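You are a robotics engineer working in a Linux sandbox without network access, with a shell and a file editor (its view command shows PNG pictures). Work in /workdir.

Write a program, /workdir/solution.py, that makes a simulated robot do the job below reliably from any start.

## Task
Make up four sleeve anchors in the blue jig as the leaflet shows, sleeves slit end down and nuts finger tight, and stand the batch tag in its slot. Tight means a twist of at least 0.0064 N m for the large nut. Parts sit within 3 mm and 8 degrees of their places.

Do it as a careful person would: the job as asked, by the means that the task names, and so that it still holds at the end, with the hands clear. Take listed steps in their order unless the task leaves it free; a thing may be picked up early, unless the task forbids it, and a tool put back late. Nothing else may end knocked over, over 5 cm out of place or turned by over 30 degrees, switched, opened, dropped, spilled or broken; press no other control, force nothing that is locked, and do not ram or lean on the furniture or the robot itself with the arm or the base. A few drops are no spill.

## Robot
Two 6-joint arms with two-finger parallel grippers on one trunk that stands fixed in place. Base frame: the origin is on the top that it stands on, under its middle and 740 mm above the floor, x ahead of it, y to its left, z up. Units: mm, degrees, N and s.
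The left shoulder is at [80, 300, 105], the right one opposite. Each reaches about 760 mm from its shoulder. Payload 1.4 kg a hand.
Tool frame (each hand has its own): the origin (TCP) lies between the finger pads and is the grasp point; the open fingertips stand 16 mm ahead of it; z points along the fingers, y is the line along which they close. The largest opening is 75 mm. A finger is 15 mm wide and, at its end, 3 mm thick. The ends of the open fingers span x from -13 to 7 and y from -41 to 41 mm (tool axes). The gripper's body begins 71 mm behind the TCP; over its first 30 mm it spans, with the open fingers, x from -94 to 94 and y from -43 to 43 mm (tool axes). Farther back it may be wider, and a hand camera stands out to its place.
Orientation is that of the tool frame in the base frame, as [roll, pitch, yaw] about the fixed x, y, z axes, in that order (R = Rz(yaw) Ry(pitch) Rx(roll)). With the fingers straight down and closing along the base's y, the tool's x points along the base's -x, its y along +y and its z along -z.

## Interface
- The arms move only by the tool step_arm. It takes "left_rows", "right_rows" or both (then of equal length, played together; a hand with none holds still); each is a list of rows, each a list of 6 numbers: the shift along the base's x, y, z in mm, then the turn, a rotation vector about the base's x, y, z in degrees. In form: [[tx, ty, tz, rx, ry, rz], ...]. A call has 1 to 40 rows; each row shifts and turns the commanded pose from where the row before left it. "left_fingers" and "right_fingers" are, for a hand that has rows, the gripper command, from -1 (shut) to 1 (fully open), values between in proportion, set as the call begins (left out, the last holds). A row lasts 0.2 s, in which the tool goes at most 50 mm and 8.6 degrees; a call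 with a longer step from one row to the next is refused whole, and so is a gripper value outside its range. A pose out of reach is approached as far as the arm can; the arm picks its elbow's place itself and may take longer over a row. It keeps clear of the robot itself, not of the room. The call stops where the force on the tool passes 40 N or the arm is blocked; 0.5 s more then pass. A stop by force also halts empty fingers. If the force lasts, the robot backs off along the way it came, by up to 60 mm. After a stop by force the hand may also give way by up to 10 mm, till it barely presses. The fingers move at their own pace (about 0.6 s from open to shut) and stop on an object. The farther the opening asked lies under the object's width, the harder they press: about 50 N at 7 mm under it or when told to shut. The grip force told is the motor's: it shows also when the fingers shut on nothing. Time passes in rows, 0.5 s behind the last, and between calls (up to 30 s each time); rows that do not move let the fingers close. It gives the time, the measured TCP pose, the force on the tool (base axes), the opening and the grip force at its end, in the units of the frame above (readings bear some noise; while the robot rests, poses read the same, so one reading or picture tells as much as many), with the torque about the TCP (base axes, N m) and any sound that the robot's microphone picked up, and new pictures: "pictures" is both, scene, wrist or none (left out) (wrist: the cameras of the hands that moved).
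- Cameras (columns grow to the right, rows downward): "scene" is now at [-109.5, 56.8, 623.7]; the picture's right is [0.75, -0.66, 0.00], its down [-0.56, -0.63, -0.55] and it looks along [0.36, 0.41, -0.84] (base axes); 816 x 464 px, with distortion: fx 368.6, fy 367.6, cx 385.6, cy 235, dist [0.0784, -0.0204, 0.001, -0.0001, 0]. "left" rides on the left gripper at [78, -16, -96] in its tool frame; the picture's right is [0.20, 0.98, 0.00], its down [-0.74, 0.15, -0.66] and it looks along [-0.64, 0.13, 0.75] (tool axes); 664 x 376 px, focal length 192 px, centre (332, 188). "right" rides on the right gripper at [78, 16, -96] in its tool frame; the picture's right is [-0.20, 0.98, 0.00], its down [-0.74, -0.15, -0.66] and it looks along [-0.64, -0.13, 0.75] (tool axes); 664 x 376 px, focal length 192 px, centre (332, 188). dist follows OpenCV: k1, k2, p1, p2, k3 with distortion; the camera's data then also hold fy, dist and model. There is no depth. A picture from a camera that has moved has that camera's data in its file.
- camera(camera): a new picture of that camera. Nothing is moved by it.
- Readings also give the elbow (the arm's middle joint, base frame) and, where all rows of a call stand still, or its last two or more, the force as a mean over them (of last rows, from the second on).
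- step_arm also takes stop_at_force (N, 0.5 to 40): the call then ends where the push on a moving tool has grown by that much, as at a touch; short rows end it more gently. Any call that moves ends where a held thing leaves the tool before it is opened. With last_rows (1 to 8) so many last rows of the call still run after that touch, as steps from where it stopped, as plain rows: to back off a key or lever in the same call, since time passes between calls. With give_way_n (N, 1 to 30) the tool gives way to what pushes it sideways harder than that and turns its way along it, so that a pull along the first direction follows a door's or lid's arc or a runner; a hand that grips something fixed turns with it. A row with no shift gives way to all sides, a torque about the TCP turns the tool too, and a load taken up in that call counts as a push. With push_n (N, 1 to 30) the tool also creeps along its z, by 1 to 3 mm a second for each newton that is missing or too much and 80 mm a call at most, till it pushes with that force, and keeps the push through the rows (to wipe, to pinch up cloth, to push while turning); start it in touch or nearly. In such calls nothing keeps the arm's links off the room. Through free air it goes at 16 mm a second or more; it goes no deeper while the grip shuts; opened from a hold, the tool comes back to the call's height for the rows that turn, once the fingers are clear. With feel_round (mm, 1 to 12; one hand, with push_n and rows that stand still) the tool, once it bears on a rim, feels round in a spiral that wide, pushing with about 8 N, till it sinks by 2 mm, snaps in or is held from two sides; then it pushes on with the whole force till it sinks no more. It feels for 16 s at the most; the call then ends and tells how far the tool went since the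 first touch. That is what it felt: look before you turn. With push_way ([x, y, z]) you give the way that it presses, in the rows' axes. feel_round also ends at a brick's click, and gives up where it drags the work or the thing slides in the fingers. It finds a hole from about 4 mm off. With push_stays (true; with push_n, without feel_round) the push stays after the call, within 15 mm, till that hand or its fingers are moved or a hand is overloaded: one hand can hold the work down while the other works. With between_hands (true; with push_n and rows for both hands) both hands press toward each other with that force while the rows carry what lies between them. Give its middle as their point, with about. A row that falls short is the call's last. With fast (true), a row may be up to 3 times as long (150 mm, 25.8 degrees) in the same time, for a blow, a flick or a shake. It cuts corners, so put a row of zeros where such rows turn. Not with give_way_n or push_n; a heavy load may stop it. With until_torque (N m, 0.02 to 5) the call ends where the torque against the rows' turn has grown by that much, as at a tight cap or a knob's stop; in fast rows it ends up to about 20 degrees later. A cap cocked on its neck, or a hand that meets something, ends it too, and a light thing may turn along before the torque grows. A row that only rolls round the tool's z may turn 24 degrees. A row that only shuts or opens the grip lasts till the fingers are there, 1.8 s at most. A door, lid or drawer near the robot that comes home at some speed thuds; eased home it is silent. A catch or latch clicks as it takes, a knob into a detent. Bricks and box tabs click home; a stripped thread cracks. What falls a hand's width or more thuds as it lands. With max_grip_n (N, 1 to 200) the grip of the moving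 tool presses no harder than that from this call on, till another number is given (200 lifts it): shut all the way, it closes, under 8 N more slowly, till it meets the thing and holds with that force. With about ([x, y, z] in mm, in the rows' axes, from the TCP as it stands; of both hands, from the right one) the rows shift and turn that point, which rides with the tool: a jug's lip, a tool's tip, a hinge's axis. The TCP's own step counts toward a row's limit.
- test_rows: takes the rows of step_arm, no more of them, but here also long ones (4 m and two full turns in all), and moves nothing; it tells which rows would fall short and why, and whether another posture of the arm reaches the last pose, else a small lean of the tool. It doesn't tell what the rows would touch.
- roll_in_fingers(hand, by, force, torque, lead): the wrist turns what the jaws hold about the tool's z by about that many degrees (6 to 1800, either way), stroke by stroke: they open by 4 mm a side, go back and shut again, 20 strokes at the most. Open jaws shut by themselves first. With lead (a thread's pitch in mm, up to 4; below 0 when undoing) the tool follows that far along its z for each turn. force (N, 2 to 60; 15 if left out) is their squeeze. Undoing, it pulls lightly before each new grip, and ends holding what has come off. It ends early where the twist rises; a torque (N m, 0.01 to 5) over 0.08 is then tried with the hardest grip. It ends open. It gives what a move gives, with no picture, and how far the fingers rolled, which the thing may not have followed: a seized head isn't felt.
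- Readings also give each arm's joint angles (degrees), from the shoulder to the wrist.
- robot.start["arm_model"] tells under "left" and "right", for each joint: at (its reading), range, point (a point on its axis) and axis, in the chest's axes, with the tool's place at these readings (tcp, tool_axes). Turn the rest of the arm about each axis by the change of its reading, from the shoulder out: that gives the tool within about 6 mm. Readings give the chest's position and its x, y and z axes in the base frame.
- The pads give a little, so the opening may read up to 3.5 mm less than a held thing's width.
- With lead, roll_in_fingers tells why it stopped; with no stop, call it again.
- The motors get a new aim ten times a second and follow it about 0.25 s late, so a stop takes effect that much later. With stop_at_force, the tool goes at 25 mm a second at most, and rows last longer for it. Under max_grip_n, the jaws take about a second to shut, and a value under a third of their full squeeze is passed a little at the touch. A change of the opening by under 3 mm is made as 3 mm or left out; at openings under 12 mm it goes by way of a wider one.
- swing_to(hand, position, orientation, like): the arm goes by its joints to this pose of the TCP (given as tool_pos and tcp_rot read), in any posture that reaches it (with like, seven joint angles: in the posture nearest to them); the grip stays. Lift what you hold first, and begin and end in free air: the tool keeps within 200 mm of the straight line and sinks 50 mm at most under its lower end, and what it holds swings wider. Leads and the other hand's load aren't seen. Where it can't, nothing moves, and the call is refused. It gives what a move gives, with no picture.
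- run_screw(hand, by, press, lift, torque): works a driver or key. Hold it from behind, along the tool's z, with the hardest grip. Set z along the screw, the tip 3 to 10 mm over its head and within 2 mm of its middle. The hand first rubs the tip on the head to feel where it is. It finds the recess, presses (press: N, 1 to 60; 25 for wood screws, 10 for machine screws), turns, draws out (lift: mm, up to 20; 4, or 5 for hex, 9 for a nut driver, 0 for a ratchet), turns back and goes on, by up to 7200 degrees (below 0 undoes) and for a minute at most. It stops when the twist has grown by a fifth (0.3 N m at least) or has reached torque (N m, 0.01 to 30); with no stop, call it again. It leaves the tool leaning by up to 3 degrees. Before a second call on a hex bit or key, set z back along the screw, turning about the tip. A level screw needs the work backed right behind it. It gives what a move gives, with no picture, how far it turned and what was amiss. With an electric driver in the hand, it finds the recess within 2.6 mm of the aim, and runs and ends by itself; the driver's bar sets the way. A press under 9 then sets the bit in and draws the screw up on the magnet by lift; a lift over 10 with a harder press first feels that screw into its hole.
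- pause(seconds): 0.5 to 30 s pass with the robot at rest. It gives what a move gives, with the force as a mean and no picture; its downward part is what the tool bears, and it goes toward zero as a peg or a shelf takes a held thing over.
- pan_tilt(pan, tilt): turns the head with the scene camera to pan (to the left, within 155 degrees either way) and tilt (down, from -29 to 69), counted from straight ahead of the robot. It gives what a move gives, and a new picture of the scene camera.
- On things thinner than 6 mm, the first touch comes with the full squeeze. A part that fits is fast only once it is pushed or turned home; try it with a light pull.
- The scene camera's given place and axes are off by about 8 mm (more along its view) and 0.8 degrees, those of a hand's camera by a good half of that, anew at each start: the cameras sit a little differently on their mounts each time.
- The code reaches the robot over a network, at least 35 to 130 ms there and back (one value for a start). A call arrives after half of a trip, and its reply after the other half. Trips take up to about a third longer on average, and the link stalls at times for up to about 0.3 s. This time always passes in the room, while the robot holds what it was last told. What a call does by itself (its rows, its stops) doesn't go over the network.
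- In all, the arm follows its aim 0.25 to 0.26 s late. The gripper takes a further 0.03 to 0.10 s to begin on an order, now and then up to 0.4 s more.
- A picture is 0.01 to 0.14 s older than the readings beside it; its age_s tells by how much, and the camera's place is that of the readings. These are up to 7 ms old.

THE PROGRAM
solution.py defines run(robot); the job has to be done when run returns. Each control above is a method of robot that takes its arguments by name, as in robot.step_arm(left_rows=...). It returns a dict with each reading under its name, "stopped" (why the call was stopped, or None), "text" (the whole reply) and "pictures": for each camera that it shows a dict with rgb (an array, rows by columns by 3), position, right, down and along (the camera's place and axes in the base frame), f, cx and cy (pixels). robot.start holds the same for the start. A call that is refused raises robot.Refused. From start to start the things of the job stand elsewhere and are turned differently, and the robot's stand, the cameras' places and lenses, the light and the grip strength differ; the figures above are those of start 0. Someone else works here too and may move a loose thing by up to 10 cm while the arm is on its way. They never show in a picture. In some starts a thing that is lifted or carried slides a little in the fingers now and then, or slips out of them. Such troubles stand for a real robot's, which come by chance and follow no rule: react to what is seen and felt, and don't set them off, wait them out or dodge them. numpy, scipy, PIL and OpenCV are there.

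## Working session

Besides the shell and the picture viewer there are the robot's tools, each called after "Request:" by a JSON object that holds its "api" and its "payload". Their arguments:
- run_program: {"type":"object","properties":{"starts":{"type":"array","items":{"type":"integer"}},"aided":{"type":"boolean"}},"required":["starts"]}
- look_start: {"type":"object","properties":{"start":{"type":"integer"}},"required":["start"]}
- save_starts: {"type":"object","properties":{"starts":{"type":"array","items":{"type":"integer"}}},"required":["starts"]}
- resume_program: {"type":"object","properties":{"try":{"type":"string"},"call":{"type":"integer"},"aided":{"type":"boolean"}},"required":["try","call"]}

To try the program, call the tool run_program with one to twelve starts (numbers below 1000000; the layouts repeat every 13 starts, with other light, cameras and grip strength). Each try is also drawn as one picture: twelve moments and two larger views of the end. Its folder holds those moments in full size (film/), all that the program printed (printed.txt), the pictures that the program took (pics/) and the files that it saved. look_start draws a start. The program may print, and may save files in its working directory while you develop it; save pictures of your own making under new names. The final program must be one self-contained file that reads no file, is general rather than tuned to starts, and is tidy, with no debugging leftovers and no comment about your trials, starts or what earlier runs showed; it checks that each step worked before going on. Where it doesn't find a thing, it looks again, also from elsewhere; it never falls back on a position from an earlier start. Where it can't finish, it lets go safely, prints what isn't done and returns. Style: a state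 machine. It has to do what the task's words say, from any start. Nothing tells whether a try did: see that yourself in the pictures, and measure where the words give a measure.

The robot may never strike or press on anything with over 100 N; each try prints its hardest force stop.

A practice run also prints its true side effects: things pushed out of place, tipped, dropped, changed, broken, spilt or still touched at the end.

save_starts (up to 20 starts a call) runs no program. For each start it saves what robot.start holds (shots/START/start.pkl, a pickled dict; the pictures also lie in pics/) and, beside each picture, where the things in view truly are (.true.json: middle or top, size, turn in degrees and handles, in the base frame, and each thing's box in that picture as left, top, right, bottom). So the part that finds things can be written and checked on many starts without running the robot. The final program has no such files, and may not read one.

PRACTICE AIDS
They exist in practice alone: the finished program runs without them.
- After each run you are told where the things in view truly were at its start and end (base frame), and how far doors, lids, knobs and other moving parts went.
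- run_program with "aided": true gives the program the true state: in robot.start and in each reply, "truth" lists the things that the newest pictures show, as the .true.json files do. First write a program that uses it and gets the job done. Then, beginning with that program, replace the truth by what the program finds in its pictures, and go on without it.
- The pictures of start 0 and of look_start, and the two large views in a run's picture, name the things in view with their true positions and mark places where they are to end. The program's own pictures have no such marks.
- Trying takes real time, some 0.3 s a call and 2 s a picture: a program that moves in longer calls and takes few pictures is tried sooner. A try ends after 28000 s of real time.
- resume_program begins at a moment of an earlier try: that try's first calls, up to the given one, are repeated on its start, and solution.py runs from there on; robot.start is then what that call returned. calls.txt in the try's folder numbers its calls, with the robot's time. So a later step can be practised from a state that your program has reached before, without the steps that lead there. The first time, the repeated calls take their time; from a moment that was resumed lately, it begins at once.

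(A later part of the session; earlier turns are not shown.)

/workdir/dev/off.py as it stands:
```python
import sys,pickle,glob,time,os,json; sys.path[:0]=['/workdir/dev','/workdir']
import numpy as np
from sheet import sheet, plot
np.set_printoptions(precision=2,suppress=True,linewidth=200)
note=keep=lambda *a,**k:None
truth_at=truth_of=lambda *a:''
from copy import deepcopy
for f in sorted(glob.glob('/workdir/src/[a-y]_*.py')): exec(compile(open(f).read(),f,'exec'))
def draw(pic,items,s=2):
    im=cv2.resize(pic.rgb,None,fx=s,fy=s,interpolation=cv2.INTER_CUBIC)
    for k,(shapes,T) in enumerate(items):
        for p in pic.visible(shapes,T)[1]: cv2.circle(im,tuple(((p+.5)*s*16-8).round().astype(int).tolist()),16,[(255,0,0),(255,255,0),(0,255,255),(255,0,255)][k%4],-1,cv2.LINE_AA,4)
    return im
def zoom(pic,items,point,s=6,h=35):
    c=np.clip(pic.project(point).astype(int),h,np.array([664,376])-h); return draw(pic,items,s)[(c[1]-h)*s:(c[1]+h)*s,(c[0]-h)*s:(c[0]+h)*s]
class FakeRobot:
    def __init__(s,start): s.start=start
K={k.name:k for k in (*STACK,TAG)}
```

```bash
cd /workdir; cat src/f_hand.py src/g_eye.py dev/hook.py
```

```text
# ---------------------------------------------------------------- the hand

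HOUSING = [Box([-55, -45, -130], [30, 45, -66]), Box([30, -44, -130], [96, 12, -76]), Box([-94, -43, -110], [-50, 43, -55])]


class Stopped(Exception):
    """A move did not get to its end."""


class Dropped(Exception):
    """The part has left the fingers."""


def in_jaws(part):
    """The pose in the tool frame that a part takes when the jaws shut on it."""
    axis = unit(part[:3, 2] * [1, 0, 1])
    return frame([np.cross([0, 1, 0], axis), [0, 1, 0], axis], part[:3, 3] * [1, 0, 1])


class Hand:
    """Takes the tool to true poses, clear of the things on the table."""

    def __init__(self, arm, world, stock):
        self.arm, self.world, self.stock, self.foot = arm, world, stock, arm.chain.foot
        self.kind = None                               # what is held
        self.taken = self.held = np.eye(4)             # its pose in the tool frame, at first and now
        self.doubt = None                              # covariance of the first

    def bearing(self, point):
        return heading(point[:2] - self.foot)

    def polar(self, radius, bearing, z, lean=0, turn=0):
        a = np.radians(bearing)
        return hand_pose([*(self.foot + radius * np.array([np.cos(a), np.sin(a)])), z], bearing + turn, lean)

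    def overlook(self, radius, bearing, turn=0):
        """A high pose from which the table is seen at that distance from the arm's foot."""
        return self.polar(radius, bearing, 150 + 0.5 * (radius - 170), 0.18 * (radius - 170), turn)

    def radius(self, point):
        return norm(point[:2] - self.foot)

    def joints(self, T, margin=1.5):
        """Joint angles for a pose, or None where it is out of reach."""
        bearing = self.bearing(T[:3, 3])
        q = self.world.joints(T, np.array([-bearing, 10, 100, 60, 90, wrap(heading(-T[:2, 0]) - bearing)]))
        return q if self.arm.chain.margin(q) > margin else None

    def highest(self, T, wish):
        """That pose raised by as much of wish as the arm reaches."""
        return next((pose(z=z) @ T for z in np.arange(wish, 0, -6) if self.joints(pose(z=z) @ T, 2.5) is not None), T)

    def aloft(self, T):
        """A pose high over that one, tipped outward as far as the arm needs it."""
        T = self.drawn_in(T, 280)
        around = np.cross(unit(np.r_[T[:2, 3] - self.foot, 0]), [0, 0, 1])
        options = (frame((pose(0, 0, 0, *around * tip) @ T)[:3, :3].T, [*T[:2, 3], 190]) for tip in range(0, 80, 10))
        return next((X for X in options if self.joints(X, 2.5) is not None), T)

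    def drawn_in(self, T, radius):
        """That pose, no farther from the arm's foot than radius."""
        out = T[:2, 3] - self.foot
        return pose(*out * min(0, radius / norm(out) - 1)) @ T

    def allows(self, poses, room):
        """Whether the arm can take these poses with that much room between the hand and its own body."""
        joints = [self.joints(T, 3) for T in poses]
        if any(q is None for q in joints):
            return False
        tried = [self.drawn_in(T, self.radius(T[:3, 3]) - room) for T in poses if self.radius(T[:3, 3]) < 250]
        tried += [self.drawn_in(T, self.radius(T[:3, 3]) - room / 3) for T in map(self.arm.chain.forward, joints)]
        start, end = (self.bearing(T[:3, 3]) for T in (self.arm.reading, poses[0]))
        arc = np.linspace(end, start, int(abs(end - start) / 40) + 1, endpoint=False)[::-1]
        return self.arm.permits([self.polar(280, bearing, 150, 10) for bearing in arc], tried)

    def obstacles(self, but=(0, 0), within=0):
        """What stands on the table as rows of x, y, z and a radius, but for what is near a point."""
        balls = [np.zeros((0, 4))]
        for name in self.world.found & set(BLOCKS):
            own = np.vstack([shape.balls() for shape in self.stock.shapes(name)])
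            balls.append(np.c_[apply(self.world.place(name), own[:, :3]), own[:, 3]])
        balls = np.vstack(balls)
        return balls[norm(balls[:, :2] - but[:2], axis=1) >= within]

    @staticmethod
    def gap(solids, T, balls):
        """Least distance of solids in the frame T from the balls."""
        balls = balls[norm(balls[:, :2] - T[:2, 3], axis=1) < 200]
        points = apply(inv(T), balls[:, :3])
        return min((solid.distance(points) - balls[:, 3]).min(initial=99) for solid in solids)

    def headroom(self, solids, T):
        """Least height of solids in the frame T over what lies under them."""
        corners = apply(T, np.vstack([solid.corners for solid in solids]))
        return (corners[:, 2] - self.world.ground(corners)).min()

    def clearance(self, T, balls):
        """Least distance of the hand and its load from the obstacles and the table."""
        groups = [(HOUSING + self.world.fingers(), T)] + ([([self.kind.bulk], T @ self.held)] if self.kind else [])
        return min(min(self.gap(solids, X, balls), self.headroom(solids, X)) for solids, X in groups)

    def fits_in(self, T, width, balls, margin):
        """Whether the open hand has room at this pose. The jaws may be down on the ground."""
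        standing = balls[(balls[:, 3] > 0) | (balls[:, 2] > self.world.ground(balls[:, :3]) + 25)]
        return self.gap(jaws(width), T, standing) > margin and self.gap(jaws(width), T, balls) > 0 \
            and min(self.gap(HOUSING, T, balls), self.headroom(HOUSING, T)) > 6

    def follow(self, path, look=False, **options):
        if any(q is None for q in path):
            raise Stopped("out of reach")
        while len(path) > 35:
            self.follow(path[:30], **dict(options, rest=0))
            path = path[30:]
        if look:
            options.update(pictures="wrist", rest=max(2, options.get("rest", 0)))
        done = self.arm.follow(path, **options)
        note('      .', self.arm.robot.n, self.world.tool()[:3, 3], 'F', self.arm.force, 'w', self.arm.width, self.arm.reply['stopped'] or '', [l for l in self.arm.reply['text'].split('\n') if 'reach' in l or 'sound' in l] or '')  # dev
        if self.kind and ("left the" in (self.arm.reply["stopped"] or "") or self.arm.width < self.kind.widths[0] - 3):
            raise Dropped
        if not done:
            raise Stopped(self.arm.reply["stopped"] or "out of reach")

    def slide(self, T, step=12, **options):
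        """Go to a pose in a straight line."""
        now, q, path = self.world.tool(), self.arm.q, []
        shift, turn = T[:3, 3] - now[:3, 3], turn_of(T @ inv(now))
        count = int(max(norm(shift) / step, norm(turn) / 5)) + 1
        for share in np.arange(1, count + 1) / count:
            X = pose(0, 0, 0, *turn * share) @ now
            X[:3, 3] = now[:3, 3] + shift * share
            path.append(self.world.joints(X, q))
            q = q if path[-1] is None else path[-1]
        self.follow(path, **options)

    def settle(self, T, point=(0, 0, 0), within=0.45, tries=4):
        """Nudge the tool until a point of it is where that pose puts it."""
        for _ in range(tries):
            miss = apply(self.world.tool(), point) - apply(T, point)
            if norm(miss[:2]) < within and abs(miss[2]) < 1.2 or norm(self.arm.force) > 6:
                return
            self.slide(T, rest=0)

    def travel(self, T, **options):
        """Swing to a pose, by the first of a few routes that is clear."""
        goal = self.joints(T, 0.5)
        if goal is None:
            raise Stopped("out of reach")
        ends, balls, best = (self.world.tool(), T), self.obstacles(), (-np.inf, None)
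        rise, fall = (self.joints(self.highest(self.drawn_in(X, 280), max(0, 190 - X[2, 3])), 0.5) for X in ends)
        up, down = (self.joints(self.aloft(X), 0.5) for X in ends)
        for route in ([goal], [fall, goal], [rise, goal], [rise, fall, goal], [up, goal], [down, goal],
                      [rise, up, down, fall, goal]):
            if all(q is not None for q in route):
                legs = [self.arm.between(a, b) for a, b in zip([self.arm.q, *route], route)]
                gap = min(self.clearance(self.world.tool(q=q), balls) for leg in legs for q in leg)
                if gap > best[0] + 1:
                    best = gap, legs
                if gap > 12:
                    break
        note('    travel legs', len(best[1]), 'gap', best[0])  # dev
        for leg in best[1][:-1]:
            self.follow(leg, rest=0)
        self.follow(best[1][-1], **options)

    def visit(self, T, **options):
        """Travel to a viewpoint, or as near to it as the arm gets."""
        with suppress(Stopped):
            self.travel(T, look=True, **options)

    def rise(self, height=142):
        """Go straight up to a height that clears the anchors, or as far as the arm can."""
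        tool = self.world.tool()
        if tool[2, 3] < height - 3:
            self.slide(self.highest(tool, height - tool[2, 3]), step=10, free=False)

    def spin(self, points, yaws, lean=0, step=18, **options):
        """Turn the tool about the upright, from one point and yaw to another."""
        count = int(abs(yaws[1] - yaws[0]) / (step + 0.01)) + 2
        path = [self.joints(hand_pose(point, yaw, lean), 0.3)
                for point, yaw in zip(np.linspace(*points, count), np.linspace(*yaws, count))]
        self.follow(path[1:], free=False, fast=True, **options)

    def twist(self, count):
        """Mean of some readings of the torque about the upright."""
        total = 0.0
        for _ in range(count):
            self.arm.follow([], free=False)
            total += self.arm.reply["left_wrist_torque"][2]
        return total / count

    def set_fingers(self, width, rest=3, **options):
        self.follow([], free=False, rest=rest, left_fingers=width / 37.5 - 1, **options)

    def part(self):
        """Pose of the held part."""
        return self.world.tool() @ self.held


class Winder:
    """Turns a nut by half turns. The aim at either end of a stroke is corrected by its last miss."""

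    STROKES = 11           # from the bolt's end down to the washer
    OPENING = 28
    ABOVE, FEEL, GRIP = 134, 127.5, 118     # the TCP's height: clear of any nut, of a seated nut, and round either

    def __init__(self, hand, axis):
        self.hand, self.axis, self.point = hand, axis, np.r_[axis, self.GRIP]
        self.yaws, self.bias = hand.bearing(axis) + np.array([90, -90]), np.zeros((2, 3))

    def miss(self):
        return self.hand.world.tool()[:3, 3] - self.point

    def go(self, height, **options):
        T = hand_pose([*self.axis, height], self.yaws[0])
        self.hand.slide(T, step=6, **options)
        self.hand.settle(T, within=0.6, tries=2)

    def pinch(self, squeeze):
        """Shut the fingers. Returns whether there is a nut between them."""
        self.hand.set_fingers(0, rest=1, max_grip_n=squeeze)
        return self.hand.arm.width > NUT.widths[0] - 2

    def stands_high(self):
        """Come over the bolt, and feel for a nut just above where it is to end."""
        hand, above = self.hand, np.r_[self.axis, self.ABOVE]
        hand.set_fingers(self.OPENING, rest=1)
        if norm(self.miss()[:2]) > 15:
            hand.travel(hand_pose(above, self.yaws[0]))
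        hand.spin((hand.world.tool()[:3, 3], above), (heading(-hand.world.tool()[:2, 0]), self.yaws[0]))
        self.go(self.FEEL)
        high = self.pinch(20)
        note('    high', high, hand.arm.width, self.miss())  # dev
        hand.set_fingers(self.OPENING, rest=1)
        return high

    def turn(self, press, squeeze):
        """Take the nut and turn it, aiming lower than it stands by press. Returns whether there is a nut."""
        if not self.pinch(squeeze):
            self.hand.set_fingers(self.OPENING)
            return False
        self.hand.spin(self.bias + self.point - [[0, 0, press], [0, 0, press + 0.9]], self.yaws)
        note('    stroke', self.miss(), self.bias.ravel(), self.hand.arm.force, self.hand.arm.reply['left_wrist_torque'], self.hand.arm.width)  # dev
        return True

    def ease(self):
        self.hand.slide(hand_pose(self.point + self.bias[1], self.yaws[1]), free=False, rest=0)

    def let_go(self):
        self.hand.set_fingers(self.OPENING, rest=1)
        self.bias[1, :2] -= 0.6 * self.miss()[:2]

    def turn_back(self):
        self.hand.spin(self.bias[::-1] + self.point, self.yaws[::-1], step=24)
        note('    back', self.miss())  # dev
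        self.bias[0] -= 0.7 * self.miss()
        self.bias[1, 2] = self.bias[0, 2]


# ---------------------------------------------------------------- the hand's camera

HOUSING_IN_VIEW = [Box([-95, -75, -100], [10, 75, -66])]


class Eye:
    """Takes pictures with the hand's camera and keeps the world and the held part up to date."""

    def __init__(self, hand):
        self.hand, self.arm, self.world, self.stock = hand, hand.arm, hand.world, hand.stock
        self.picture = self.bare = None

    def look(self, block=None, tag=''):
        """Take in the newest picture. Returns how well that block was seen where it is expected."""
        world, hand = self.world, self.hand
        if "left" not in self.arm.reply["pictures"]:
            hand.follow([], free=False, look=True)
        picture = self.picture = Picture(self.arm.reply["pictures"]["left"])
        world.moved()
        text, before = f'  [{self.arm.robot.n}] {tag}:', world.tool()[:3, 3]  # dev
        if hand.kind is None and self.arm.width > 25:
            fingers = world.see_fingers(picture)
            text += f' h{fingers.score * 100:.0f}'  # dev
        tool = world.view("hand", world.x)
        picture.cover(world.fingers() + HOUSING_IN_VIEW, tool, 1)
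        self.bare = copy(picture)
        picture.cover(world.fingers() + HOUSING_IN_VIEW, tool, 3)
        if hand.kind:
            picture.cover([hand.kind.bulk], tool @ hand.held, 5)
        score = 0.0
        if block in world.found:
            fit = world.track(picture, block, self.stock.shapes(block))
            score = fit.score * (fit.count >= 60)
            text += f' {block} {fit.score * 100:.0f}/{fit.count}'  # dev
        note(text, 'shift', world.tool()[:3, 3] - before)  # dev
        keep(tag=tag, x=world.x, P=world.P, command=self.arm.command, sag=self.arm.sag, held=hand.held, kind=hand.kind and hand.kind.name, kept=deepcopy(self.stock.kept), fitted=deepcopy(self.stock.fitted))  # dev
        return score

    def find(self, block):
        """Whether the block is in the newest picture, where it was or anywhere else."""
        world, shapes = self.world, self.stock.shapes(block)
        known = world.measure(self.picture, block, shapes, world.x, world.P, ()) if block in world.found else None
        fit = world.find(self.picture, block, shapes, 0.42 if known is None else max(0.42, known.score + 0.08))
        note('    find', block, known and (round(known.score, 2), known.count), fit and (round(fit.score, 2), fit.count), world.x[world.PLACES[block]])  # dev
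        if fit is None and known is not None:
            fit = world.track(self.picture, block, shapes)
        keep(x=world.x, P=world.P)  # dev
        return fit is not None and fit.score > 0.42 and fit.count > 100

    def gauge(self):
        """Measure where the part sits in the fingers. Returns whether it was seen there."""
        hand, kind = self.hand, self.hand.kind
        picture = self.bare.only_green() if kind is TAG else self.bare
        tool = self.world.view("hand", self.world.x)
        fit = picture.fit(kind.outline, tool @ hand.taken @ pose(z=(inv(hand.taken) @ hand.held)[2, 3]), hand.doubt)
        slides = np.arange(-4 * hand.doubt[2, 2] ** 0.5, kind.length + 16 - inv(hand.taken)[2, 3], 2)
        other = best_fit(picture, kind.outline, [tool @ hand.taken @ pose(z=-s) for s in slides], hand.doubt)
        note(f'    gauge {fit.score:.2f}/{fit.count} {worth(fit):.0f}', six(inv(tool @ hand.taken) @ fit.pose), f'other {other.score:.2f}/{other.count} {worth(other):.0f}', six(inv(tool @ hand.taken) @ other.pose), truth_of(self))  # dev
        if worth(other) > worth(fit) + 3:
            fit = other
        if fit.score > 0.42:
            hand.held = inv(tool) @ fit.pose
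        return fit.score > 0.42

    def measure(self, kind, block, guesses, around=(), shift=0.7):
        """Fit of a part that has about one of these poses in a block, and the pose at which it is seen."""
        picture = self.bare.only_green() if kind is TAG else self.bare
        view = self.world.view(block, self.world.x)
        turn = {"nut": (0.4, 0.4, 2), "tag": (2, 2, 1)}.get(kind.name, (0.4, 0.4, 0.1))
        fit = best_fit(picture, [*kind.outline, *(around or self.world.burying(self.world.place(block) @ guesses[0]))], [view @ guess for guess in guesses],
                       spread_about(0, (shift, shift, 0.6), turn))
        return fit, inv(view) @ fit.pose

    def sighting(self, kind):
        """The newest picture, made ready for seeking a part in it."""
        self.look(None, 'sight')
        for block in BLOCKS:
            self.world.track(self.picture, block, self.stock.shapes(block))
        keep(x=self.world.x, P=self.world.P)  # dev
        return Sighting(self.picture, self.world, self.stock, kind)

# ---- development logging
import pickle, time
np.set_printoptions(precision=2, suppress=True, linewidth=220)
DEV = open('dev.txt', 'w'); LOG = []
def note(*a):
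    DEV.write(' '.join(f'{v:.2f}' if isinstance(v, (float, np.floating)) else str(v) for v in a) + '\n'); DEV.flush()
class Spy:
    def __init__(s, robot):
        s.robot, s.start, s.Refused, s.n = robot, robot.start, robot.Refused, 0
        LOG.append(dict(n=0, call='start', kw={}, reply=s.strip(robot.start)))
    @staticmethod
    def strip(r):
        r = dict(r); r['pictures'] = {k: {a: b for a, b in v.items() if a != 'rgb'} for k, v in r.get('pictures', {}).items()}
        return r
    def __getattr__(s, name):
        def call(**kw):
            s.n += 1
            r = getattr(s.robot, name)(**kw)
            LOG.append(dict(n=s.n, call=name, kw=kw, reply=s.strip(r)))
            return r
        return call
def keep(**kw): LOG[-1].setdefault('dev', {}).update({k: (v.copy() if hasattr(v, 'copy') else v) for k, v in kw.items()})
def dump(): pickle.dump(LOG, open('log.pkl', 'wb'))
from copy import deepcopy
NAMES={'bolt':'long anchor bolt','sleeve':'long slit sleeve','washer':'large washer','nut':'large nut','tag':'batch tag'}
def truth_at(obj,kind,p):
    ts=[t for t in obj.arm.reply.get('truth',[]) if t['name']==NAMES[kind.name]]
    t=min(ts,key=lambda t:norm(np.array(t['centre'])-p),default=None)
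    return '' if t is None or norm(np.array(t['centre'])-p)>60 else ('TRUTH',t['centre'],t['yaw'],t['tilt'])
def truth_of(eye):
    k=eye.hand.kind; c=apply(eye.hand.part(),[0,0,k.bulk.corners[:,2].max()/2]); t=truth_at(eye,k,c)
    return t and ('TRUTH',(np.array(t[1])-c).round(1).tolist(),t[3])
```

```bash
cd /workdir; cat src/b_vis.py; cat dev/lib.py dev/view.py
```

```text
# ---------------------------------------------------------------- shapes

def line(a, b, count):
    a, b = np.asarray(a, float), np.asarray(b, float)
    along = (np.arange(count)[:, None] + 0.5) / count
    return a + (b - a) * along, np.tile((b - a) / norm(b - a), (count, 1))


def circle(x, y, z, radius, count=20):
    a = np.arange(count) * 2 * np.pi / count
    return (np.c_[x + radius * np.cos(a), y + radius * np.sin(a), np.full(count, z)],
            np.c_[-np.sin(a), np.cos(a), np.zeros(count)])


class Marks:
    """Edges that lie on a surface and hide nothing."""

    def __init__(self, *edges):
        self.fixed = list(edges)
        self.corners = np.zeros((0, 3))

    def edges(self, eye):
        return self.fixed

    def hides(self, eye, points):
        return np.zeros(len(points), bool)

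    def balls(self):
        return np.zeros((0, 4))


class Finger(Marks):
    """One jaw (side +1 or -1) in the tool frame."""

    def __init__(self, side, width):
        def at(x, y, z):
            return [x, side * (width / 2 + y), z]

        tip, knee, root = at(7, 2.8, 16), at(7, 7.6, -10.9), at(7.4, 18.6, -38)
        edges = [line(tip, knee, 10), line(knee, root, 12), line(at(7, 0.4, 16), at(7, 2.4, 16), 2)]
        if side > 0 or width > 42:
            edges.append(line(at(-6, 0, 15), at(-41.3, 1.6, -25), 16))
        super().__init__(*edges)
        self.corners = np.array([at(7, 0, 16), tip, knee, root, at(-5, 0, 16), at(-5, 2.8, 16), at(7, 0, -60),
                                 at(8, 27, -60), at(-17, 6, 2), at(-29, 8, -11), at(-41, 13, -25), at(-50, 2, -35),
                                 at(-50, 17, -35), at(-50, 2, -60)])
        self.side, self.width = side, width

    def distance(self, points):
        x, y, z = points.T
        y = self.side * y - self.width / 2
        beyond = np.c_[np.max([x - 8, -50 - x, 0.66 * (z - 16) - 0.75 * (x + 6)], 0),
                       np.maximum(-y, y - np.interp(z, (-60, -38, -11, 16), (27, 19, 8, 3))), np.maximum(z - 16, -66 - z)]
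        return norm(np.maximum(beyond, 0), axis=1) + np.minimum(beyond.max(1), 0)


def jaws(width):
    return [Finger(side, width) for side in (1, -1)]


class Box:
    def __init__(self, low, high):
        self.low, self.high = np.array(low, float), np.array(high, float)
        self.corners = np.array([[x, y, z] for x in (low[0], high[0]) for y in (low[1], high[1])
                                 for z in (low[2], high[2])], float)
        counts = np.maximum(2, (self.high - self.low) // 4).astype(int)
        self.fixed = [line(self.corners[i], self.corners[i + bit], count)
                      for bit, count in zip((4, 2), counts) for i in range(8)
                      if not i & bit and (i & 1 or low[2] == 0)]

    def edges(self, eye):
        return self.fixed

    def hides(self, eye, points):
        ray = points - eye + 1e-9
        a, b = (self.low + 0.2 - eye) / ray, (self.high - 0.2 - eye) / ray
        enter, leave = np.minimum(a, b).max(1), np.maximum(a, b).min(1)
        return (enter < leave) & (enter < 1) & (leave > 0)

    def distance(self, points):
        beyond = np.maximum(self.low - points, points - self.high)
        return norm(np.maximum(beyond, 0), axis=1) + np.minimum(beyond.max(1), 0)

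    def balls(self):
        """Its top, as rows of x, y, z and a radius."""
        x, y = np.meshgrid(*(np.linspace(a, b, int((b - a) / 12) + 2) for a, b in zip(self.low[:2], self.high)))
        return np.c_[x.ravel(), y.ravel(), np.full(x.size, self.high[2]), np.zeros(x.size)]


class Screen(Box):
    """A box that hides things but is not looked for."""

    def edges(self, eye):
        return []


class Rod:
    """An upright cylinder, wider at its foot by flare; only the edges named in show are looked for."""

    def __init__(self, x, y, radius, bottom, top, show="top sides", flare=0.0):
        self.middle, self.radius, self.bottom, self.top = np.array([x, y], float), radius, bottom, top
        self.show, self.flare = show, flare
        self.corners = np.vstack([circle(x, y, z, radius)[0] for z in (bottom, top)])

    def edges(self, eye):
        found = [circle(*self.middle, z, self.radius)
                 for z, name in ((self.top, "top"), (self.bottom, "bottom")) if name in self.show]
        view = eye[:2] - self.middle
        for side in (1, -1) if "sides" in self.show else ():
            a = np.arctan2(view[1], view[0]) + side * np.arccos(min(1, self.radius / norm(view)))
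            low, high = self.middle + np.outer([self.radius + self.flare, self.radius], [np.cos(a), np.sin(a)])
            found.append(line([*low, self.bottom], [*high, self.top], int((self.top - self.bottom) / 3) + 1))
        return found

    def hides(self, eye, points):
        ray, start = points - eye + 1e-9, eye[:2] - self.middle
        a, b = (ray[:, :2] ** 2).sum(1), ray[:, :2] @ start
        root = np.sqrt(np.maximum(b * b - a * (start @ start - (self.radius - 0.2) ** 2), 0))
        low, high = (self.bottom - eye[2]) / ray[:, 2], (self.top - 0.2 - eye[2]) / ray[:, 2]
        enter = np.maximum((-b - root) / a, np.minimum(low, high))
        leave = np.minimum((-b + root) / a, np.maximum(low, high))
        return (enter < leave) & (enter < 1) & (leave > 0)

    def distance(self, points):
        beyond = np.c_[norm(points[:, :2] - self.middle, axis=1) - self.radius,
                       np.maximum(self.bottom - points[:, 2], points[:, 2] - self.top)]
        return norm(np.maximum(beyond, 0), axis=1) + np.minimum(beyond.max(1), 0)

    def balls(self):
        """Its rim and its shaft, as rows of x, y, z and a radius."""
        shaft = [[*self.middle, z, self.radius] for z in np.arange(self.top - self.radius, self.bottom, -10)]
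        return np.vstack([np.c_[circle(*self.middle, self.top, self.radius, 6)[0], np.zeros(6)], *shaft])


class Hexagon(Rod):
    """A nut's body, with two flats facing along yaw + 90 degrees."""

    def __init__(self, x, y, flats, bottom, top, yaw):
        super().__init__(x, y, flats / 2, bottom, top)
        a = np.radians(yaw + 60 * np.arange(7))
        low, high = (np.c_[x + flats / 3 ** 0.5 * np.cos(a), y + flats / 3 ** 0.5 * np.sin(a), np.full(7, z)]
                     for z in (bottom + 0.5, top - 0.5))
        self.corners = np.vstack([low, high])
        self.fixed = [line(a, b, 4) for k in range(6)
                      for a, b in ((low[k], low[k + 1]), (high[k], high[k + 1]), (low[k], high[k]))]

    def edges(self, eye):
        return self.fixed


# ---------------------------------------------------------------- pictures

Fit = namedtuple("Fit", "pose hessian gradient score count")


def worth(fit):
    """Edge points that were found, less those that were missed."""
    return fit.count * (fit.score - 0.35)


class Picture:
    """An undistorted picture, with a map for each colour that is looked for."""

    def __init__(self, shot):
        self.f, self.centre = shot["f"], np.array([shot["cx"], shot["cy"]]) - 0.5
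        self.given = frame([shot["right"], shot["down"], shot["along"]], shot["position"])
        self.rgb = shot["rgb"]
        if shot.get("dist") is not None:
            lens = np.array([[self.f, 0, self.centre[0]], [0, self.f, self.centre[1]], [0, 0, 1]])
            self.rgb = cv2.undistort(self.rgb, lens, np.array(shot["dist"], float))
        self.smooth = cv2.GaussianBlur(self.rgb.astype(np.float32), (0, 0), 0.6)
        red, green, blue = np.log(self.smooth + 6).transpose(2, 0, 1)
        hue = green - (red + blue) / 2
        table = hue > np.percentile(hue, 85)
        self.green = hue - np.median(hue[table])
        self.warm = red - blue - np.median((red - blue)[table])
        self.light = green - np.median(green[table])
        self.maps = {"wood": np.clip((self.warm - 0.2) / 0.3, 0, 1),
                     "blue": np.clip((-self.warm - 0.2) / 0.3, 0, 1),
                     "dark": np.clip((-self.light - 0.3) / 0.4, 0, 1) * np.clip((0.55 - abs(self.warm)) / 0.2, 0, 1)}
        self.clear = np.ones(self.warm.shape, np.float32)

    def project(self, points):
        return self.f * points[..., :2] / np.maximum(points[..., 2:], 1) + self.centre

    def sample(self, image, uv, border=cv2.BORDER_REPLICATE):
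        uv = uv.astype(np.float32)
        return cv2.remap(image, uv[..., 0], uv[..., 1], cv2.INTER_LINEAR, borderMode=border)

    def silhouette(self, shapes, T):
        mask = np.zeros(self.warm.shape, np.uint8)
        for shape in shapes:
            corners = apply(T, shape.corners)
            corners = corners[corners[:, 2] > 5]
            if len(corners) > 2:
                cv2.fillConvexPoly(mask, cv2.convexHull(np.int32(self.project(corners) * 16)), 1, shift=4)
        return mask.astype(np.float32)

    def cover(self, shapes, T, margin):
        """Rule out the pixels that these shapes take up."""
        self.clear = self.clear * (1 - cv2.dilate(self.silhouette(shapes, T), np.ones((2 * margin + 1,) * 2)))

    def only_green(self):
        """This picture with all ruled out that is not next to a strong green."""
        other = copy(self)
        other.clear = cv2.dilate(np.float32(self.green > 0.15), np.ones((5, 5)))
        return other

    def visible(self, shapes, T):
        """Edge points in view: on the model, in the picture, their normals and their shape."""
        eye = inv(T)[:3, 3]
        edges = [(x, d, np.full(len(x), k)) for k, shape in enumerate(shapes) for x, d in shape.edges(eye)]
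        X, along, owner = map(np.concatenate, zip(*edges))
        seen = apply(T, X)
        uv = self.project(seen)
        size = np.array(self.warm.shape[::-1])
        keep = (seen[:, 2] > 20) & (uv > 4).all(1) & (uv < size - 5).all(1)
        keep &= self.sample(self.clear, uv[:, None])[:, 0] > 0.9
        raised = X + np.array([[0, 0, 2.5 * isinstance(shape, Marks)] for shape in shapes])[owner]
        for shape in shapes:
            keep &= ~shape.hides(eye, raised)
        along = self.project(apply(T, X + 0.1 * along)) - uv
        along /= norm(along, axis=1, keepdims=True) + 1e-12
        return X[keep], uv[keep], along[keep, ::-1] * [1, -1], owner[keep]

    def profiles(self, image, uv, normal, reach, step):
        offsets = np.arange(-reach, reach + 0.01, step)
        across = offsets[None, :, None] * normal[:, None]
        along = normal[:, ::-1] * [1, -1]
        return offsets, sum(self.sample(image, (uv + k * along)[:, None] + across) for k in (-1, 0, 1)) / 3

    @staticmethod
    def peak(offsets, strength, spread):
        inner = strength[:, 1:-1]
        tops = (inner >= strength[:, :-2]) & (inner > strength[:, 2:])
        k = np.argmax(np.where(tops, inner * np.exp(-0.5 * (offsets[1:-1] / spread) ** 2), -1), 1) + 1
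        a, b, c = (strength[np.arange(len(k)), k + i] for i in (-1, 0, 1))
        shift = np.clip(0.5 * (a - c) / np.minimum(a - 2 * b + c, -1e-9), -1, 1)
        return offsets[k] + shift * (offsets[1] - offsets[0]), b * tops.any(1)

    def match_outline(self, shapes, T, reach, colour):
        """Coarse: where the thing's colour ends, across its outline."""
        X, uv, normal, _ = self.visible(shapes, T)
        if len(X):
            inner, outer = self.sample(self.silhouette(shapes, T), np.stack([uv - 2 * normal, uv + 2 * normal], 1)).T
            rim = abs(inner - outer) > 0.8
            X, uv, normal = X[rim], uv[rim], (normal * np.sign(inner - outer)[:, None])[rim]
        if not len(X):
            return X, uv, normal, np.zeros(0)
        offsets, values = self.profiles(self.maps[colour], uv, normal, reach + 3, 1.0)
        total = np.cumsum(values, 1)
        shift, strength = self.peak(offsets[3:-3] + 0.5, (2 * total[:, 3:-3] - total[:, :-6] - total[:, 6:]) / 3, reach)
        uv = uv + normal * shift[:, None]
        return X, uv, normal, (strength > 0.4) * self.sample(self.clear, (uv + 2 * normal)[:, None])[:, 0]

    def match_edges(self, shapes, T, reach):
        """Fine: the nearest edge. Where a block meets its shadow only the hue counts."""
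        X, uv, normal, owner = self.visible(shapes, T)
        if not len(X):
            return X, uv, normal, np.zeros(0)
        offsets, values = self.profiles(self.smooth, uv, normal, reach + 1, 0.5)
        strength, weight = norm(values[:, 2:] - values[:, :-2], axis=2), np.ones(len(X))
        height = np.array([shape.high[2] if isinstance(shape, Box) else 0 for shape in shapes])[owner]
        foot = (X[:, 2] == 0) & (height > 0)
        if foot.any():
            hue = self.profiles(self.warm, uv[foot], normal[foot], reach + 1, 0.5)[1]
            strength[foot] = 60 * abs(hue[:, 2:] - hue[:, :-2])
            tops = self.project(apply(T, np.c_[X[foot, :2], height[foot]]))
            weight[foot] = 0.5 * (abs(((tops - uv[foot]) * normal[foot]).sum(1)) > 4)
        shift, strength = self.peak(offsets[1:-1], strength, 0.6 * reach)
        return X, uv + normal * shift[:, None], normal, weight * np.clip((strength - 4) / 12, 0, 1)

    def fit(self, shapes, guess, spread, colour=None, coarse=(), fine=(3, 2.5, 2, 2)):
        """Pose of the shapes in the camera's frame, from a guess and its covariance."""
        T, prior = guess, inv(spread)
        for stage, reach in enumerate((*coarse, *fine)):
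            X, hit, normal, weight = (self.match_outline(shapes, T, reach, colour) if stage < len(coarse)
                                      else self.match_edges(shapes, T, reach))
            scale, step = reach / 3, np.zeros(6)
            for _ in range(4):
                T = T @ pose(*step)
                seen = apply(T, X)
                miss = ((self.project(seen) - hit) * normal).sum(1)
                slope = np.c_[normal, -(normal * seen[:, :2]).sum(1) / seen[:, 2]] * self.f / seen[:, 2:] @ T[:3, :3]
                J = np.c_[slope, np.radians(np.cross(X, slope))]
                trust = weight / (1 + (miss / scale) ** 2) ** 2 / (2 * scale) ** 2
                hessian, gradient = J.T @ (J * trust[:, None]), J.T @ (trust * miss)
                step = -np.linalg.solve(hessian + prior, gradient + prior @ six(inv(guess) @ T))
        score = (weight * np.exp(-0.5 * (miss / 0.6) ** 2)).sum() / max(len(X), 1)
        return Fit(T, hessian, gradient, score, len(X))

    def search(self, camera, block, colour, count=3):
        """Likely places (x, y, yaw) of a block of that colour, from a map of the table."""
        cell, half = 5, 36
        x, y = np.meshgrid(np.arange(-150, 700, cell), np.arange(-350, 950, cell))
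        seen = apply(inv(camera), np.dstack([x, y, np.full(x.shape, 0.7 * block.high[2])]))
        uv = self.project(seen)
        known = self.sample(self.clear, uv, cv2.BORDER_CONSTANT) * (seen[..., 2] > 20)
        match = np.float32((2 * self.sample(self.maps[colour], uv) - 1) * known)
        u, v = np.meshgrid(*[np.arange(-half, half + 1) * cell] * 2)
        scores = []
        for yaw in np.radians(np.arange(0, 180, 6)):
            outside = np.maximum(abs(u * np.cos(yaw) + v * np.sin(yaw)) - block.high[0],
                                 abs(v * np.cos(yaw) - u * np.sin(yaw)) - block.high[1])
            kernel = np.float32((outside < 0) - 0.6 * ((outside > 10) & (outside < 35)))
            scores.append(cv2.filter2D(match, -1, kernel, borderType=cv2.BORDER_CONSTANT) / (outside < 0).sum())
        best, turn, places = np.max(scores, 0), 6 * np.argmax(scores, 0), []
        while len(places) < count and best.max() > 0.6:
            k = np.unravel_index(best.argmax(), best.shape)
            places.append((x[k], y[k], turn[k]))
            best[np.hypot(x - x[k], y - y[k]) < 60] = 0
        return places


exec(open('/workdir/dev/off.py').read())
from PIL import Image
class Run:
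    def __init__(s,name):
        s.dir=sorted(glob.glob(f'/workdir/runs/{name}*'))[0]; s.L=pickle.load(open(s.dir+'/log.pkl','rb')); s.by={d['n']:d for d in s.L}
        s.files={}
        for cam in ('left','scene','right'):
            for n,f in zip([d['n'] for d in s.L if cam in d['reply']['pictures']],sorted(glob.glob(f'{s.dir}/pics/*_{cam}.png'),key=lambda f:int(f.split('/')[-1].split('_')[0]))): s.files[n,cam]=f
    def reply(s,n):
        r=dict(s.by[n]['reply']); r['pictures']={k:dict(v,rgb=np.array(Image.open(s.files[n,k]).convert('RGB'))) for k,v in r['pictures'].items()}; return r
    def looks(s,word=''): return [d['n'] for d in s.L if word in d.get('dev',{}).get('tag','\0') and 'dev' in d and 'tag' in d['dev']]
    def world(s,n):
        if not hasattr(s,'W'): s.arm=Arm(FakeRobot(s.reply(0))); s.W=World(s.arm); s.W.found={'hand','jig','rack','board'}
        r=s.reply(n); s.arm.read(r); d=s.by[n]['dev']; s.W.x,s.W.P=d['x'].copy(),d['P'].copy(); return s.W,Picture(r['pictures']['left']),d
def crop(im,box,s):
    x,y,w,h=box; return cv2.resize(im[y:y+h,x:x+w],None,fx=s,fy=s,interpolation=cv2.INTER_CUBIC)
def series(name):
    R=Run(name); arm=Arm(FakeRobot(R.L[0]['reply'])); T=arm.reading.copy(); C=[arm.q];Q=[arm.q];N=[0];F=[0]
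    for e in R.L[1:]:
        if e['call']=='test_rows': continue
        if e['call']!='step_arm' or 'reach' in e['reply']['text'] or e['reply']['stopped']: break
        for r in e['kw']['left_rows']:
            p=T[:3,3]+r[:3]; T=pose(0,0,0,*r[3:])@T; T[:3,3]=p
        arm.read(e['reply']); C.append(arm.chain.inverse(T,arm.q)); Q.append(arm.q); N.append(len(e['kw']['left_rows'])); F.append(e['reply']['left_ft_force'][2])
    return map(np.array,(C,Q,N,F))
exec(open('/workdir/dev/lib.py').read())
if 1:
    R=Run(sys.argv[1]); ns=eval(sys.argv[2]) if sys.argv[2][0] in '[r' else R.looks(sys.argv[2]); box=eval(sys.argv[3]) if len(sys.argv)>3 else (0,0,664,376); s=float(sys.argv[4]) if len(sys.argv)>4 else 1
    ims=[crop(R.reply(n)['pictures']['left']['rgb'],box,s) for n in ns]
    sheet(ims,'/workdir/tmp/a.png',max(1,int(1600/ims[0].shape[1])),[f"{n} {R.by[n].get('dev',{}).get('tag','')}" for n in ns])
```

```bash
cd /workdir; grep -n "nut (0, -84)" runs/029_start24/dev.txt | head -30; awk '/APPROACH nut \(0, -84\)/{f=1} f' runs/029_start24/dev.txt | head -130 | cut -c1-220
```

```text
1579:APPROACH nut (0, -84) t 1375.10
1584:REACH nut (0, -84) t 1381.50
1597:TAKE nut (0, -84) t 1388.30
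1605:LIFT nut (0, -84) t 1394.80
1610:CARRY nut (0, -84) t 1398.00
1616:AIM nut (0, -84) t 1405.70
1625:INSERT nut (0, -84) t 1411.00
1634:START_THREAD nut (0, -84) t 1414.10
1638:CHECK nut (0, -84) t 1419.50
1639:CHECK_NUT nut (0, -84) t 1419.50
1651:RUN_DOWN nut (0, -84) t 1430.50
1719:CHECK_NUT nut (0, -84) t 1514.60
1729:TIGHTEN nut (0, -84) t 1522.70
1764:CHECK_NUT nut (0, -84) t 1605.50
1776:ADVANCE nut (0, -84) t 1615.30
1778:CHOOSE nut (0, -84) t 1616.50
APPROACH nut (0, -84) t 1375.10
    travel legs 1 gap 19.10
      . 1002 [150.06 594.85 167.13] F [ 0.  -2.9 -1.4] w 35.00  
  [1002] nut watch: h96 shift [ 0. -0.  0.]
    find board (np.float64(0.75), 236) None [166.25 648.81 342.83]
REACH nut (0, -84) t 1381.50
    turn 30.00 room 5.00 r 168.43
    grip lean 0 jig turn 14.75 r 406.62 at [ 0.   0.  17.5]
    travel legs 1 gap 26.42
      . 1005 [277.08 642.45  66.9 ] F [-2.6 -3.7 -1.2] w 35.00  
  [1005] nut above: h97 board 83/128 shift [-0.18  0.48 -0.46]
    locate 0.61/77 [ 0.2  -0.42  0.03  0.02  0.01 25.27] ('TRUTH', [281.0, 640.0, 19.0], 72.0, 0)
    turn 30.00 room 5.00 r 168.41
    grip lean 0 jig turn -19.89 r 406.15 at [ 0.  -0.  17.5]
    travel legs 1 gap 25.33
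      . 1008 [278.51 644.91  62.03] F [-0.5  0.   0.8] w 35.00  
  [1008] nut above: h97 board 95/83 shift [-0.36 -0.01 -0.18]
    locate 0.64/77 [ 0.06  0.37 -0.07 -0.01 -0.    4.57] ('TRUTH', [281.0, 640.0, 19.0], 72.0, 0)
TAKE nut (0, -84) t 1388.30
      . 1009 [276.47 643.51  32.62] F [0.9 1.1 1.6] w 35.00  
      . 1010 [277.9  643.49  31.66] F [4.1 5.6 2.4] w 35.00  
      . 1011 [278.3  642.99  31.47] F [2.  3.9 2.8] w 35.00  
  [1011] nut around: h97 board 89/72 shift [-0.15 -0.03 -0.31]
    locate 0.60/76 [ 0.11  0.18  0.02 -0.01  0.01 -0.13] ('TRUTH', [281.0, 640.0, 19.0], 72.0, 0)
      . 1012 [277.44 643.51  31.37] F [2.3 3.3 2.6] w 35.00  
      . 1013 [277.04 643.51  31.26] F [2.  2.8 2.3] w 18.20  
LIFT nut (0, -84) t 1394.80
      . 1014 [275.83 640.74  54.69] F [ 0.1  0.7 -2.2] w 18.20  
      . 1015 [275.7  637.63  88.62] F [-0.9 -0.2 -1.1] w 18.20  
  [1015] nut lifted: shift [0. 0. 0.]
    gauge 0.66/40 12 [-0.31  0.06 -0.29  0.02  0.2  -0.09] other 0.66/40 12 [-0.31  0.06 -0.29  0.02  0.2  -0.09] ('TRUTH', [3.3, -3.3, -0.6], 1)
CARRY nut (0, -84) t 1398.00
    turn 30.00 room 10 r 168.42
    travel legs 1 gap 44.15
      . 1017 [263.09 203.6  150.44] F [ 2.1  0.5 -0.2] w 18.20  
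  [1017] nut near: jig 72/206 shift [-0.16  0.31 -0.27]
    gauge 0.81/40 18 [-0.18  0.05 -0.33  0.02  0.01 -0.4 ] other 0.80/40 18 [-0.27  0.05 -0.17  0.02  0.14 -0.4 ] ('TRUTH', [0.4, -2.8, 0.3], 1)
AIM nut (0, -84) t 1405.70
      . 1018 [213.1  229.74 142.58] F [ 1.3 -0.7  1.2] w 18.20  
  [1018] nut high: jig 63/286 shift [ 0.36 -0.49 -0.05]
    gauge 0.80/40 18 [-0.21  0.05 -0.41  0.02  0.01 -0.33] other 0.78/40 17 [-0.3   0.05 -0.23  0.02  0.12 -0.29] ('TRUTH', [0.6, -3.0, -0.1], 1)
      . 1019 [213.81 228.4  132.29] F [0.2 1.3 0.6] w 18.20  
      . 1020 [213.03 228.71 130.08] F [ 0.6 -0.2  0.3] w 18.20  
      . 1021 [212.93 228.81 130.09] F [ 0.8 -0.2  0.9] w 18.20  
  [1021] nut hover: jig 64/284 shift [-0.24  0.04 -0.1 ]
    gauge 0.78/40 17 [-0.12  0.07 -0.38  0.03 -0.07 -0.44] other 0.78/40 17 [-0.24  0.06 -0.19  0.02  0.04 -0.4 ] ('TRUTH', [0.8, -3.0, 0.6], 0)
INSERT nut (0, -84) t 1411.00
      . 1022 [212.61 228.79 127.62] F [ 1.2 -0.3  0.4] w 18.20  
    down 110 err [-0.36 -0.08 -0.02] [0. 0.]
      . 1023 [211.92 229.4  125.32] F [ 1.8 -0.7  3.5] w 18.20  
    down 108 err [-1.11  0.56 -0.32] [0. 0.]
      . 1024 [211.44 228.18 125.31] F [2.2 0.2 4. ] w 18.20  
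    down 106 err [-1.59 -0.63  1.67] [0. 0.]
      . 1025 [211.21 228.4  125.22] F [ 1.7 -0.8  6.6] w 18.20  
    down 103 err [-1.63 -0.52  4.58] [0. 0.]
START_THREAD nut (0, -84) t 1414.10
      . 1026 [213.44 229.63 125.11] F [ 1.8 -0.3  5.3] w 18.20  
      . 1027 [213.72 230.43 125.42] F [ 1.3 -0.8  4.7] w 18.20  
      . 1028 [213.91 230.53 125.63] F [0.  0.  0.4] w 35.30  
CHECK nut (0, -84) t 1419.50
CHECK_NUT nut (0, -84) t 1419.50
      . 1029 [211.77 230.65 138.33] F [ 0.   0.7 -1.3] w 35.30  
      . 1030 [211.77 230.55 138.33] F [ 0.2  1.  -1.2] w 35.30  
  [1030] nut check: h93 jig 85/59 shift [-0.  0.  0.]
      . 1031 [211.53 230.21 138.63] F [-0.2  0.8 -1.4] w 28.10  
      . 1032 [212.23 230.41 134.11] F [ 2.  -0.1  1.7] w 28.10  
      . 1033 [211.28 228.12 127.87] F [0.9 1.  0.6] w 28.10  
      . 1034 [212.33 230.25 126.68] F [-1.4 -0.6 -1.6] w 28.10  
      . 1035 [212.26 228.84 126.97] F [-2.1  1.5 -1.1] w 28.10  
      . 1036 [212.77 228.03 126.57] F [2.2 1.3 1.4] w 18.50  
    high True 18.50 [ 0.09 -0.86  8.57]
      . 1037 [212.58 227.93 126.46] F [-1.1  0.1 -0.3] w 28.70  
RUN_DOWN nut (0, -84) t 1430.50
      . 1038 [212.57 229.46 118.18] F [1.3 0.2 0.8] w 28.70  
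      . 1039 [212.95 229.56 117.98] F [ 0.4 -1.5  0.7] w 18.50  
      . 1040 [212.85 227.41 117.77] F [ 1.6 -0.3  5.9] w 18.50  
    stroke [ 0.18 -1.49 -0.23] [0. 0. 0. 0. 0. 0.] [ 1.6 -0.3  5.9] [-0.07, 0.03, 0.06] 18.50
      . 1041 [210.25 228.28 114.17] F [ 0.6 -0.5  1.4] w 28.40  
      . 1042 [214.26 228.95 116.8 ] F [2.3 0.3 1.4] w 28.40  
    back [ 1.59  0.06 -1.2 ]
      . 1043 [213.45 229.66 117.2 ] F [ 1.6 -0.2  1.3] w 18.50  
      . 1044 [212.79 228.29 117.18] F [ 1.2 -0.7  3.6] w 18.50  
    stroke [ 0.11 -0.61 -0.82] [-1.11 -0.04  0.84  1.46  0.37  0.84] [ 1.2 -0.7  3.6] [0.02, 0.02, 0.01] 18.50
      . 1045 [212.99 228.49 116.29] F [0.5 0.5 2.2] w 28.70  
      . 1046 [213.15 229.06 117.89] F [ 1.5 -1.3  0.7] w 28.70  
    back [ 0.48  0.16 -0.11]
      . 1047 [211.87 229.44 117.81] F [0.2 0.2 0.5] w 22.40  
      . 1048 [214.17 227.61 117.47] F [ 1.3 -0.8  3. ] w 22.40  
    stroke [ 1.49 -1.28 -0.53] [-1.44 -0.16  0.92  1.27  0.61  0.92] [ 1.3 -0.8  3. ] [0.0, -0.04, 0.06] 22.40
      . 1049 [214.16 227.72 117.37] F [ 1.3 -0.2  1.3] w 27.70  
      . 1050 [212.47 229.05 117.4 ] F [ 0.9 -0.5  1.1] w 27.70  
    back [-0.21  0.16 -0.6 ]
      . 1051 [212.57 228.55 117.29] F [1.3 0.5 0.7] w 20.80  
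      . 1052 [212.89 228.23 117.45] F [ 1.8 -0.7  1.9] w 20.80  
    stroke [ 0.22 -0.66 -0.55] [-1.3  -0.27  1.34  0.37  1.32  1.34] [ 1.8 -0.7  1.9] [0.02, 0.0, 0.01] 20.80
      . 1053 [211.82 228.43 116.44] F [2.  0.1 0. ] w 28.10  
      . 1054 [212.76 228.45 118.88] F [ 0.9 -0.3  0.9] w 28.10  
    back [ 0.08 -0.44  0.88]
      . 1055 [212.06 228.95 118.98] F [ 0.5 -0.4  0.6] w 20.80  
      . 1056 [213.77 228.54 118.65] F [ 1.4 -0.3  3.6] w 20.80  
    stroke [ 1.1  -0.35  0.65] [-1.35  0.04  0.73  0.89  1.59  0.73] [ 1.4 -0.3  3.6] [0.02, 0.0, 0.05] 20.80
      . 1057 [212.12 228.73 116.65] F [1.4 0.3 0.9] w 27.70  
      . 1058 [212.67 228.54 117.7 ] F [ 2.1 -1.1  1.4] w 27.70  
    back [-0.   -0.35 -0.3 ]
      . 1059 [211.76 228.86 117.89] F [ 0.4 -0.3  1.1] w 20.50  
      . 1060 [212.79 227.94 117.64] F [ 1.5 -0.4  2.3] w 18.50  
    stroke [ 0.12 -0.96 -0.36] [-1.35  0.29  0.94  1.23  1.69  0.94] [ 1.5 -0.4  2.3] [-0.04, 0.03, 0.06] 18.50
      . 1061 [212.4  227.53 117.74] F [ 2.3 -0.4  1.4] w 28.40  
      . 1062 [213.06 228.94 119.2 ] F [ 2.3 -0.8  1.4] w 28.40  
    back [0.39 0.05 1.2 ]
      . 1063 [211.94 230.05 118.9 ] F [-0.5  0.  -0.5] w 18.50  
      . 1064 [213.75 227.97 118.64] F [ 1.1 -0.7  5.3] w 18.50  
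    stroke [ 1.07 -0.93  0.64] [-1.62  0.26  0.1   1.39  2.51  0.1 ] [ 1.1 -0.7  5.3] [-0.02, -0.02, 0.03] 18.50
      . 1065 [213.95 228.17 118.74] F [ 0.9 -0.4  0.3] w 28.40  
      . 1066 [212.27 228.55 116.49] F [ 2.2 -0.1  0.3] w 28.40  
    back [-0.41 -0.34 -1.51]
      . 1067 [212.36 228.76 116.49] F [ 0.9 -0.4 -0.3] w 18.50  
      . 1068 [212.29 229.75 116.86] F [ 3.5 -1.2  0.8] w 18.50  
    stroke [-0.38  0.85 -1.14] [-1.34  0.49  1.15  0.63  2.94  1.15] [ 3.5 -1.2  0.8] [-0.07, -0.01, 0.02] 18.50
      . 1069 [212.19 229.35 116.85] F [ 1.7 -0.1  0.6] w 28.70  
      . 1070 [212.16 229.35 117.7 ] F [0.4 0.4 0.6] w 28.70  
    back [-0.52  0.46 -0.3 ]
      . 1071 [210.64 230.06 117.4 ] F [ 0.7  0.3 -0.7] w 18.50  
      . 1072 [214.18 229.46 117.55] F [ 1.3 -0.4  0.5] w 18.50  
    stroke [ 1.51  0.57 -0.45] [-0.97  0.17  1.37  0.92  2.67  1.37] [ 1.3 -0.4  0.5] [0.02, -0.02, -0.03] 18.50
      . 1073 [213.99 229.16 117.55] F [1.5 0.6 1.6] w 28.70  
      . 1074 [213.14 229.86 117.7 ] F [0.5 0.2 0.9] w 28.70  
    back [ 0.46  0.96 -0.3 ]
      . 1075 [213.04 229.56 117.8 ] F [1.9 0.1 0.7] w 18.50  
      . 1076 [212.77 229.05 118.15] F [ 0.2 -0.7  0.6] w 18.50  
```

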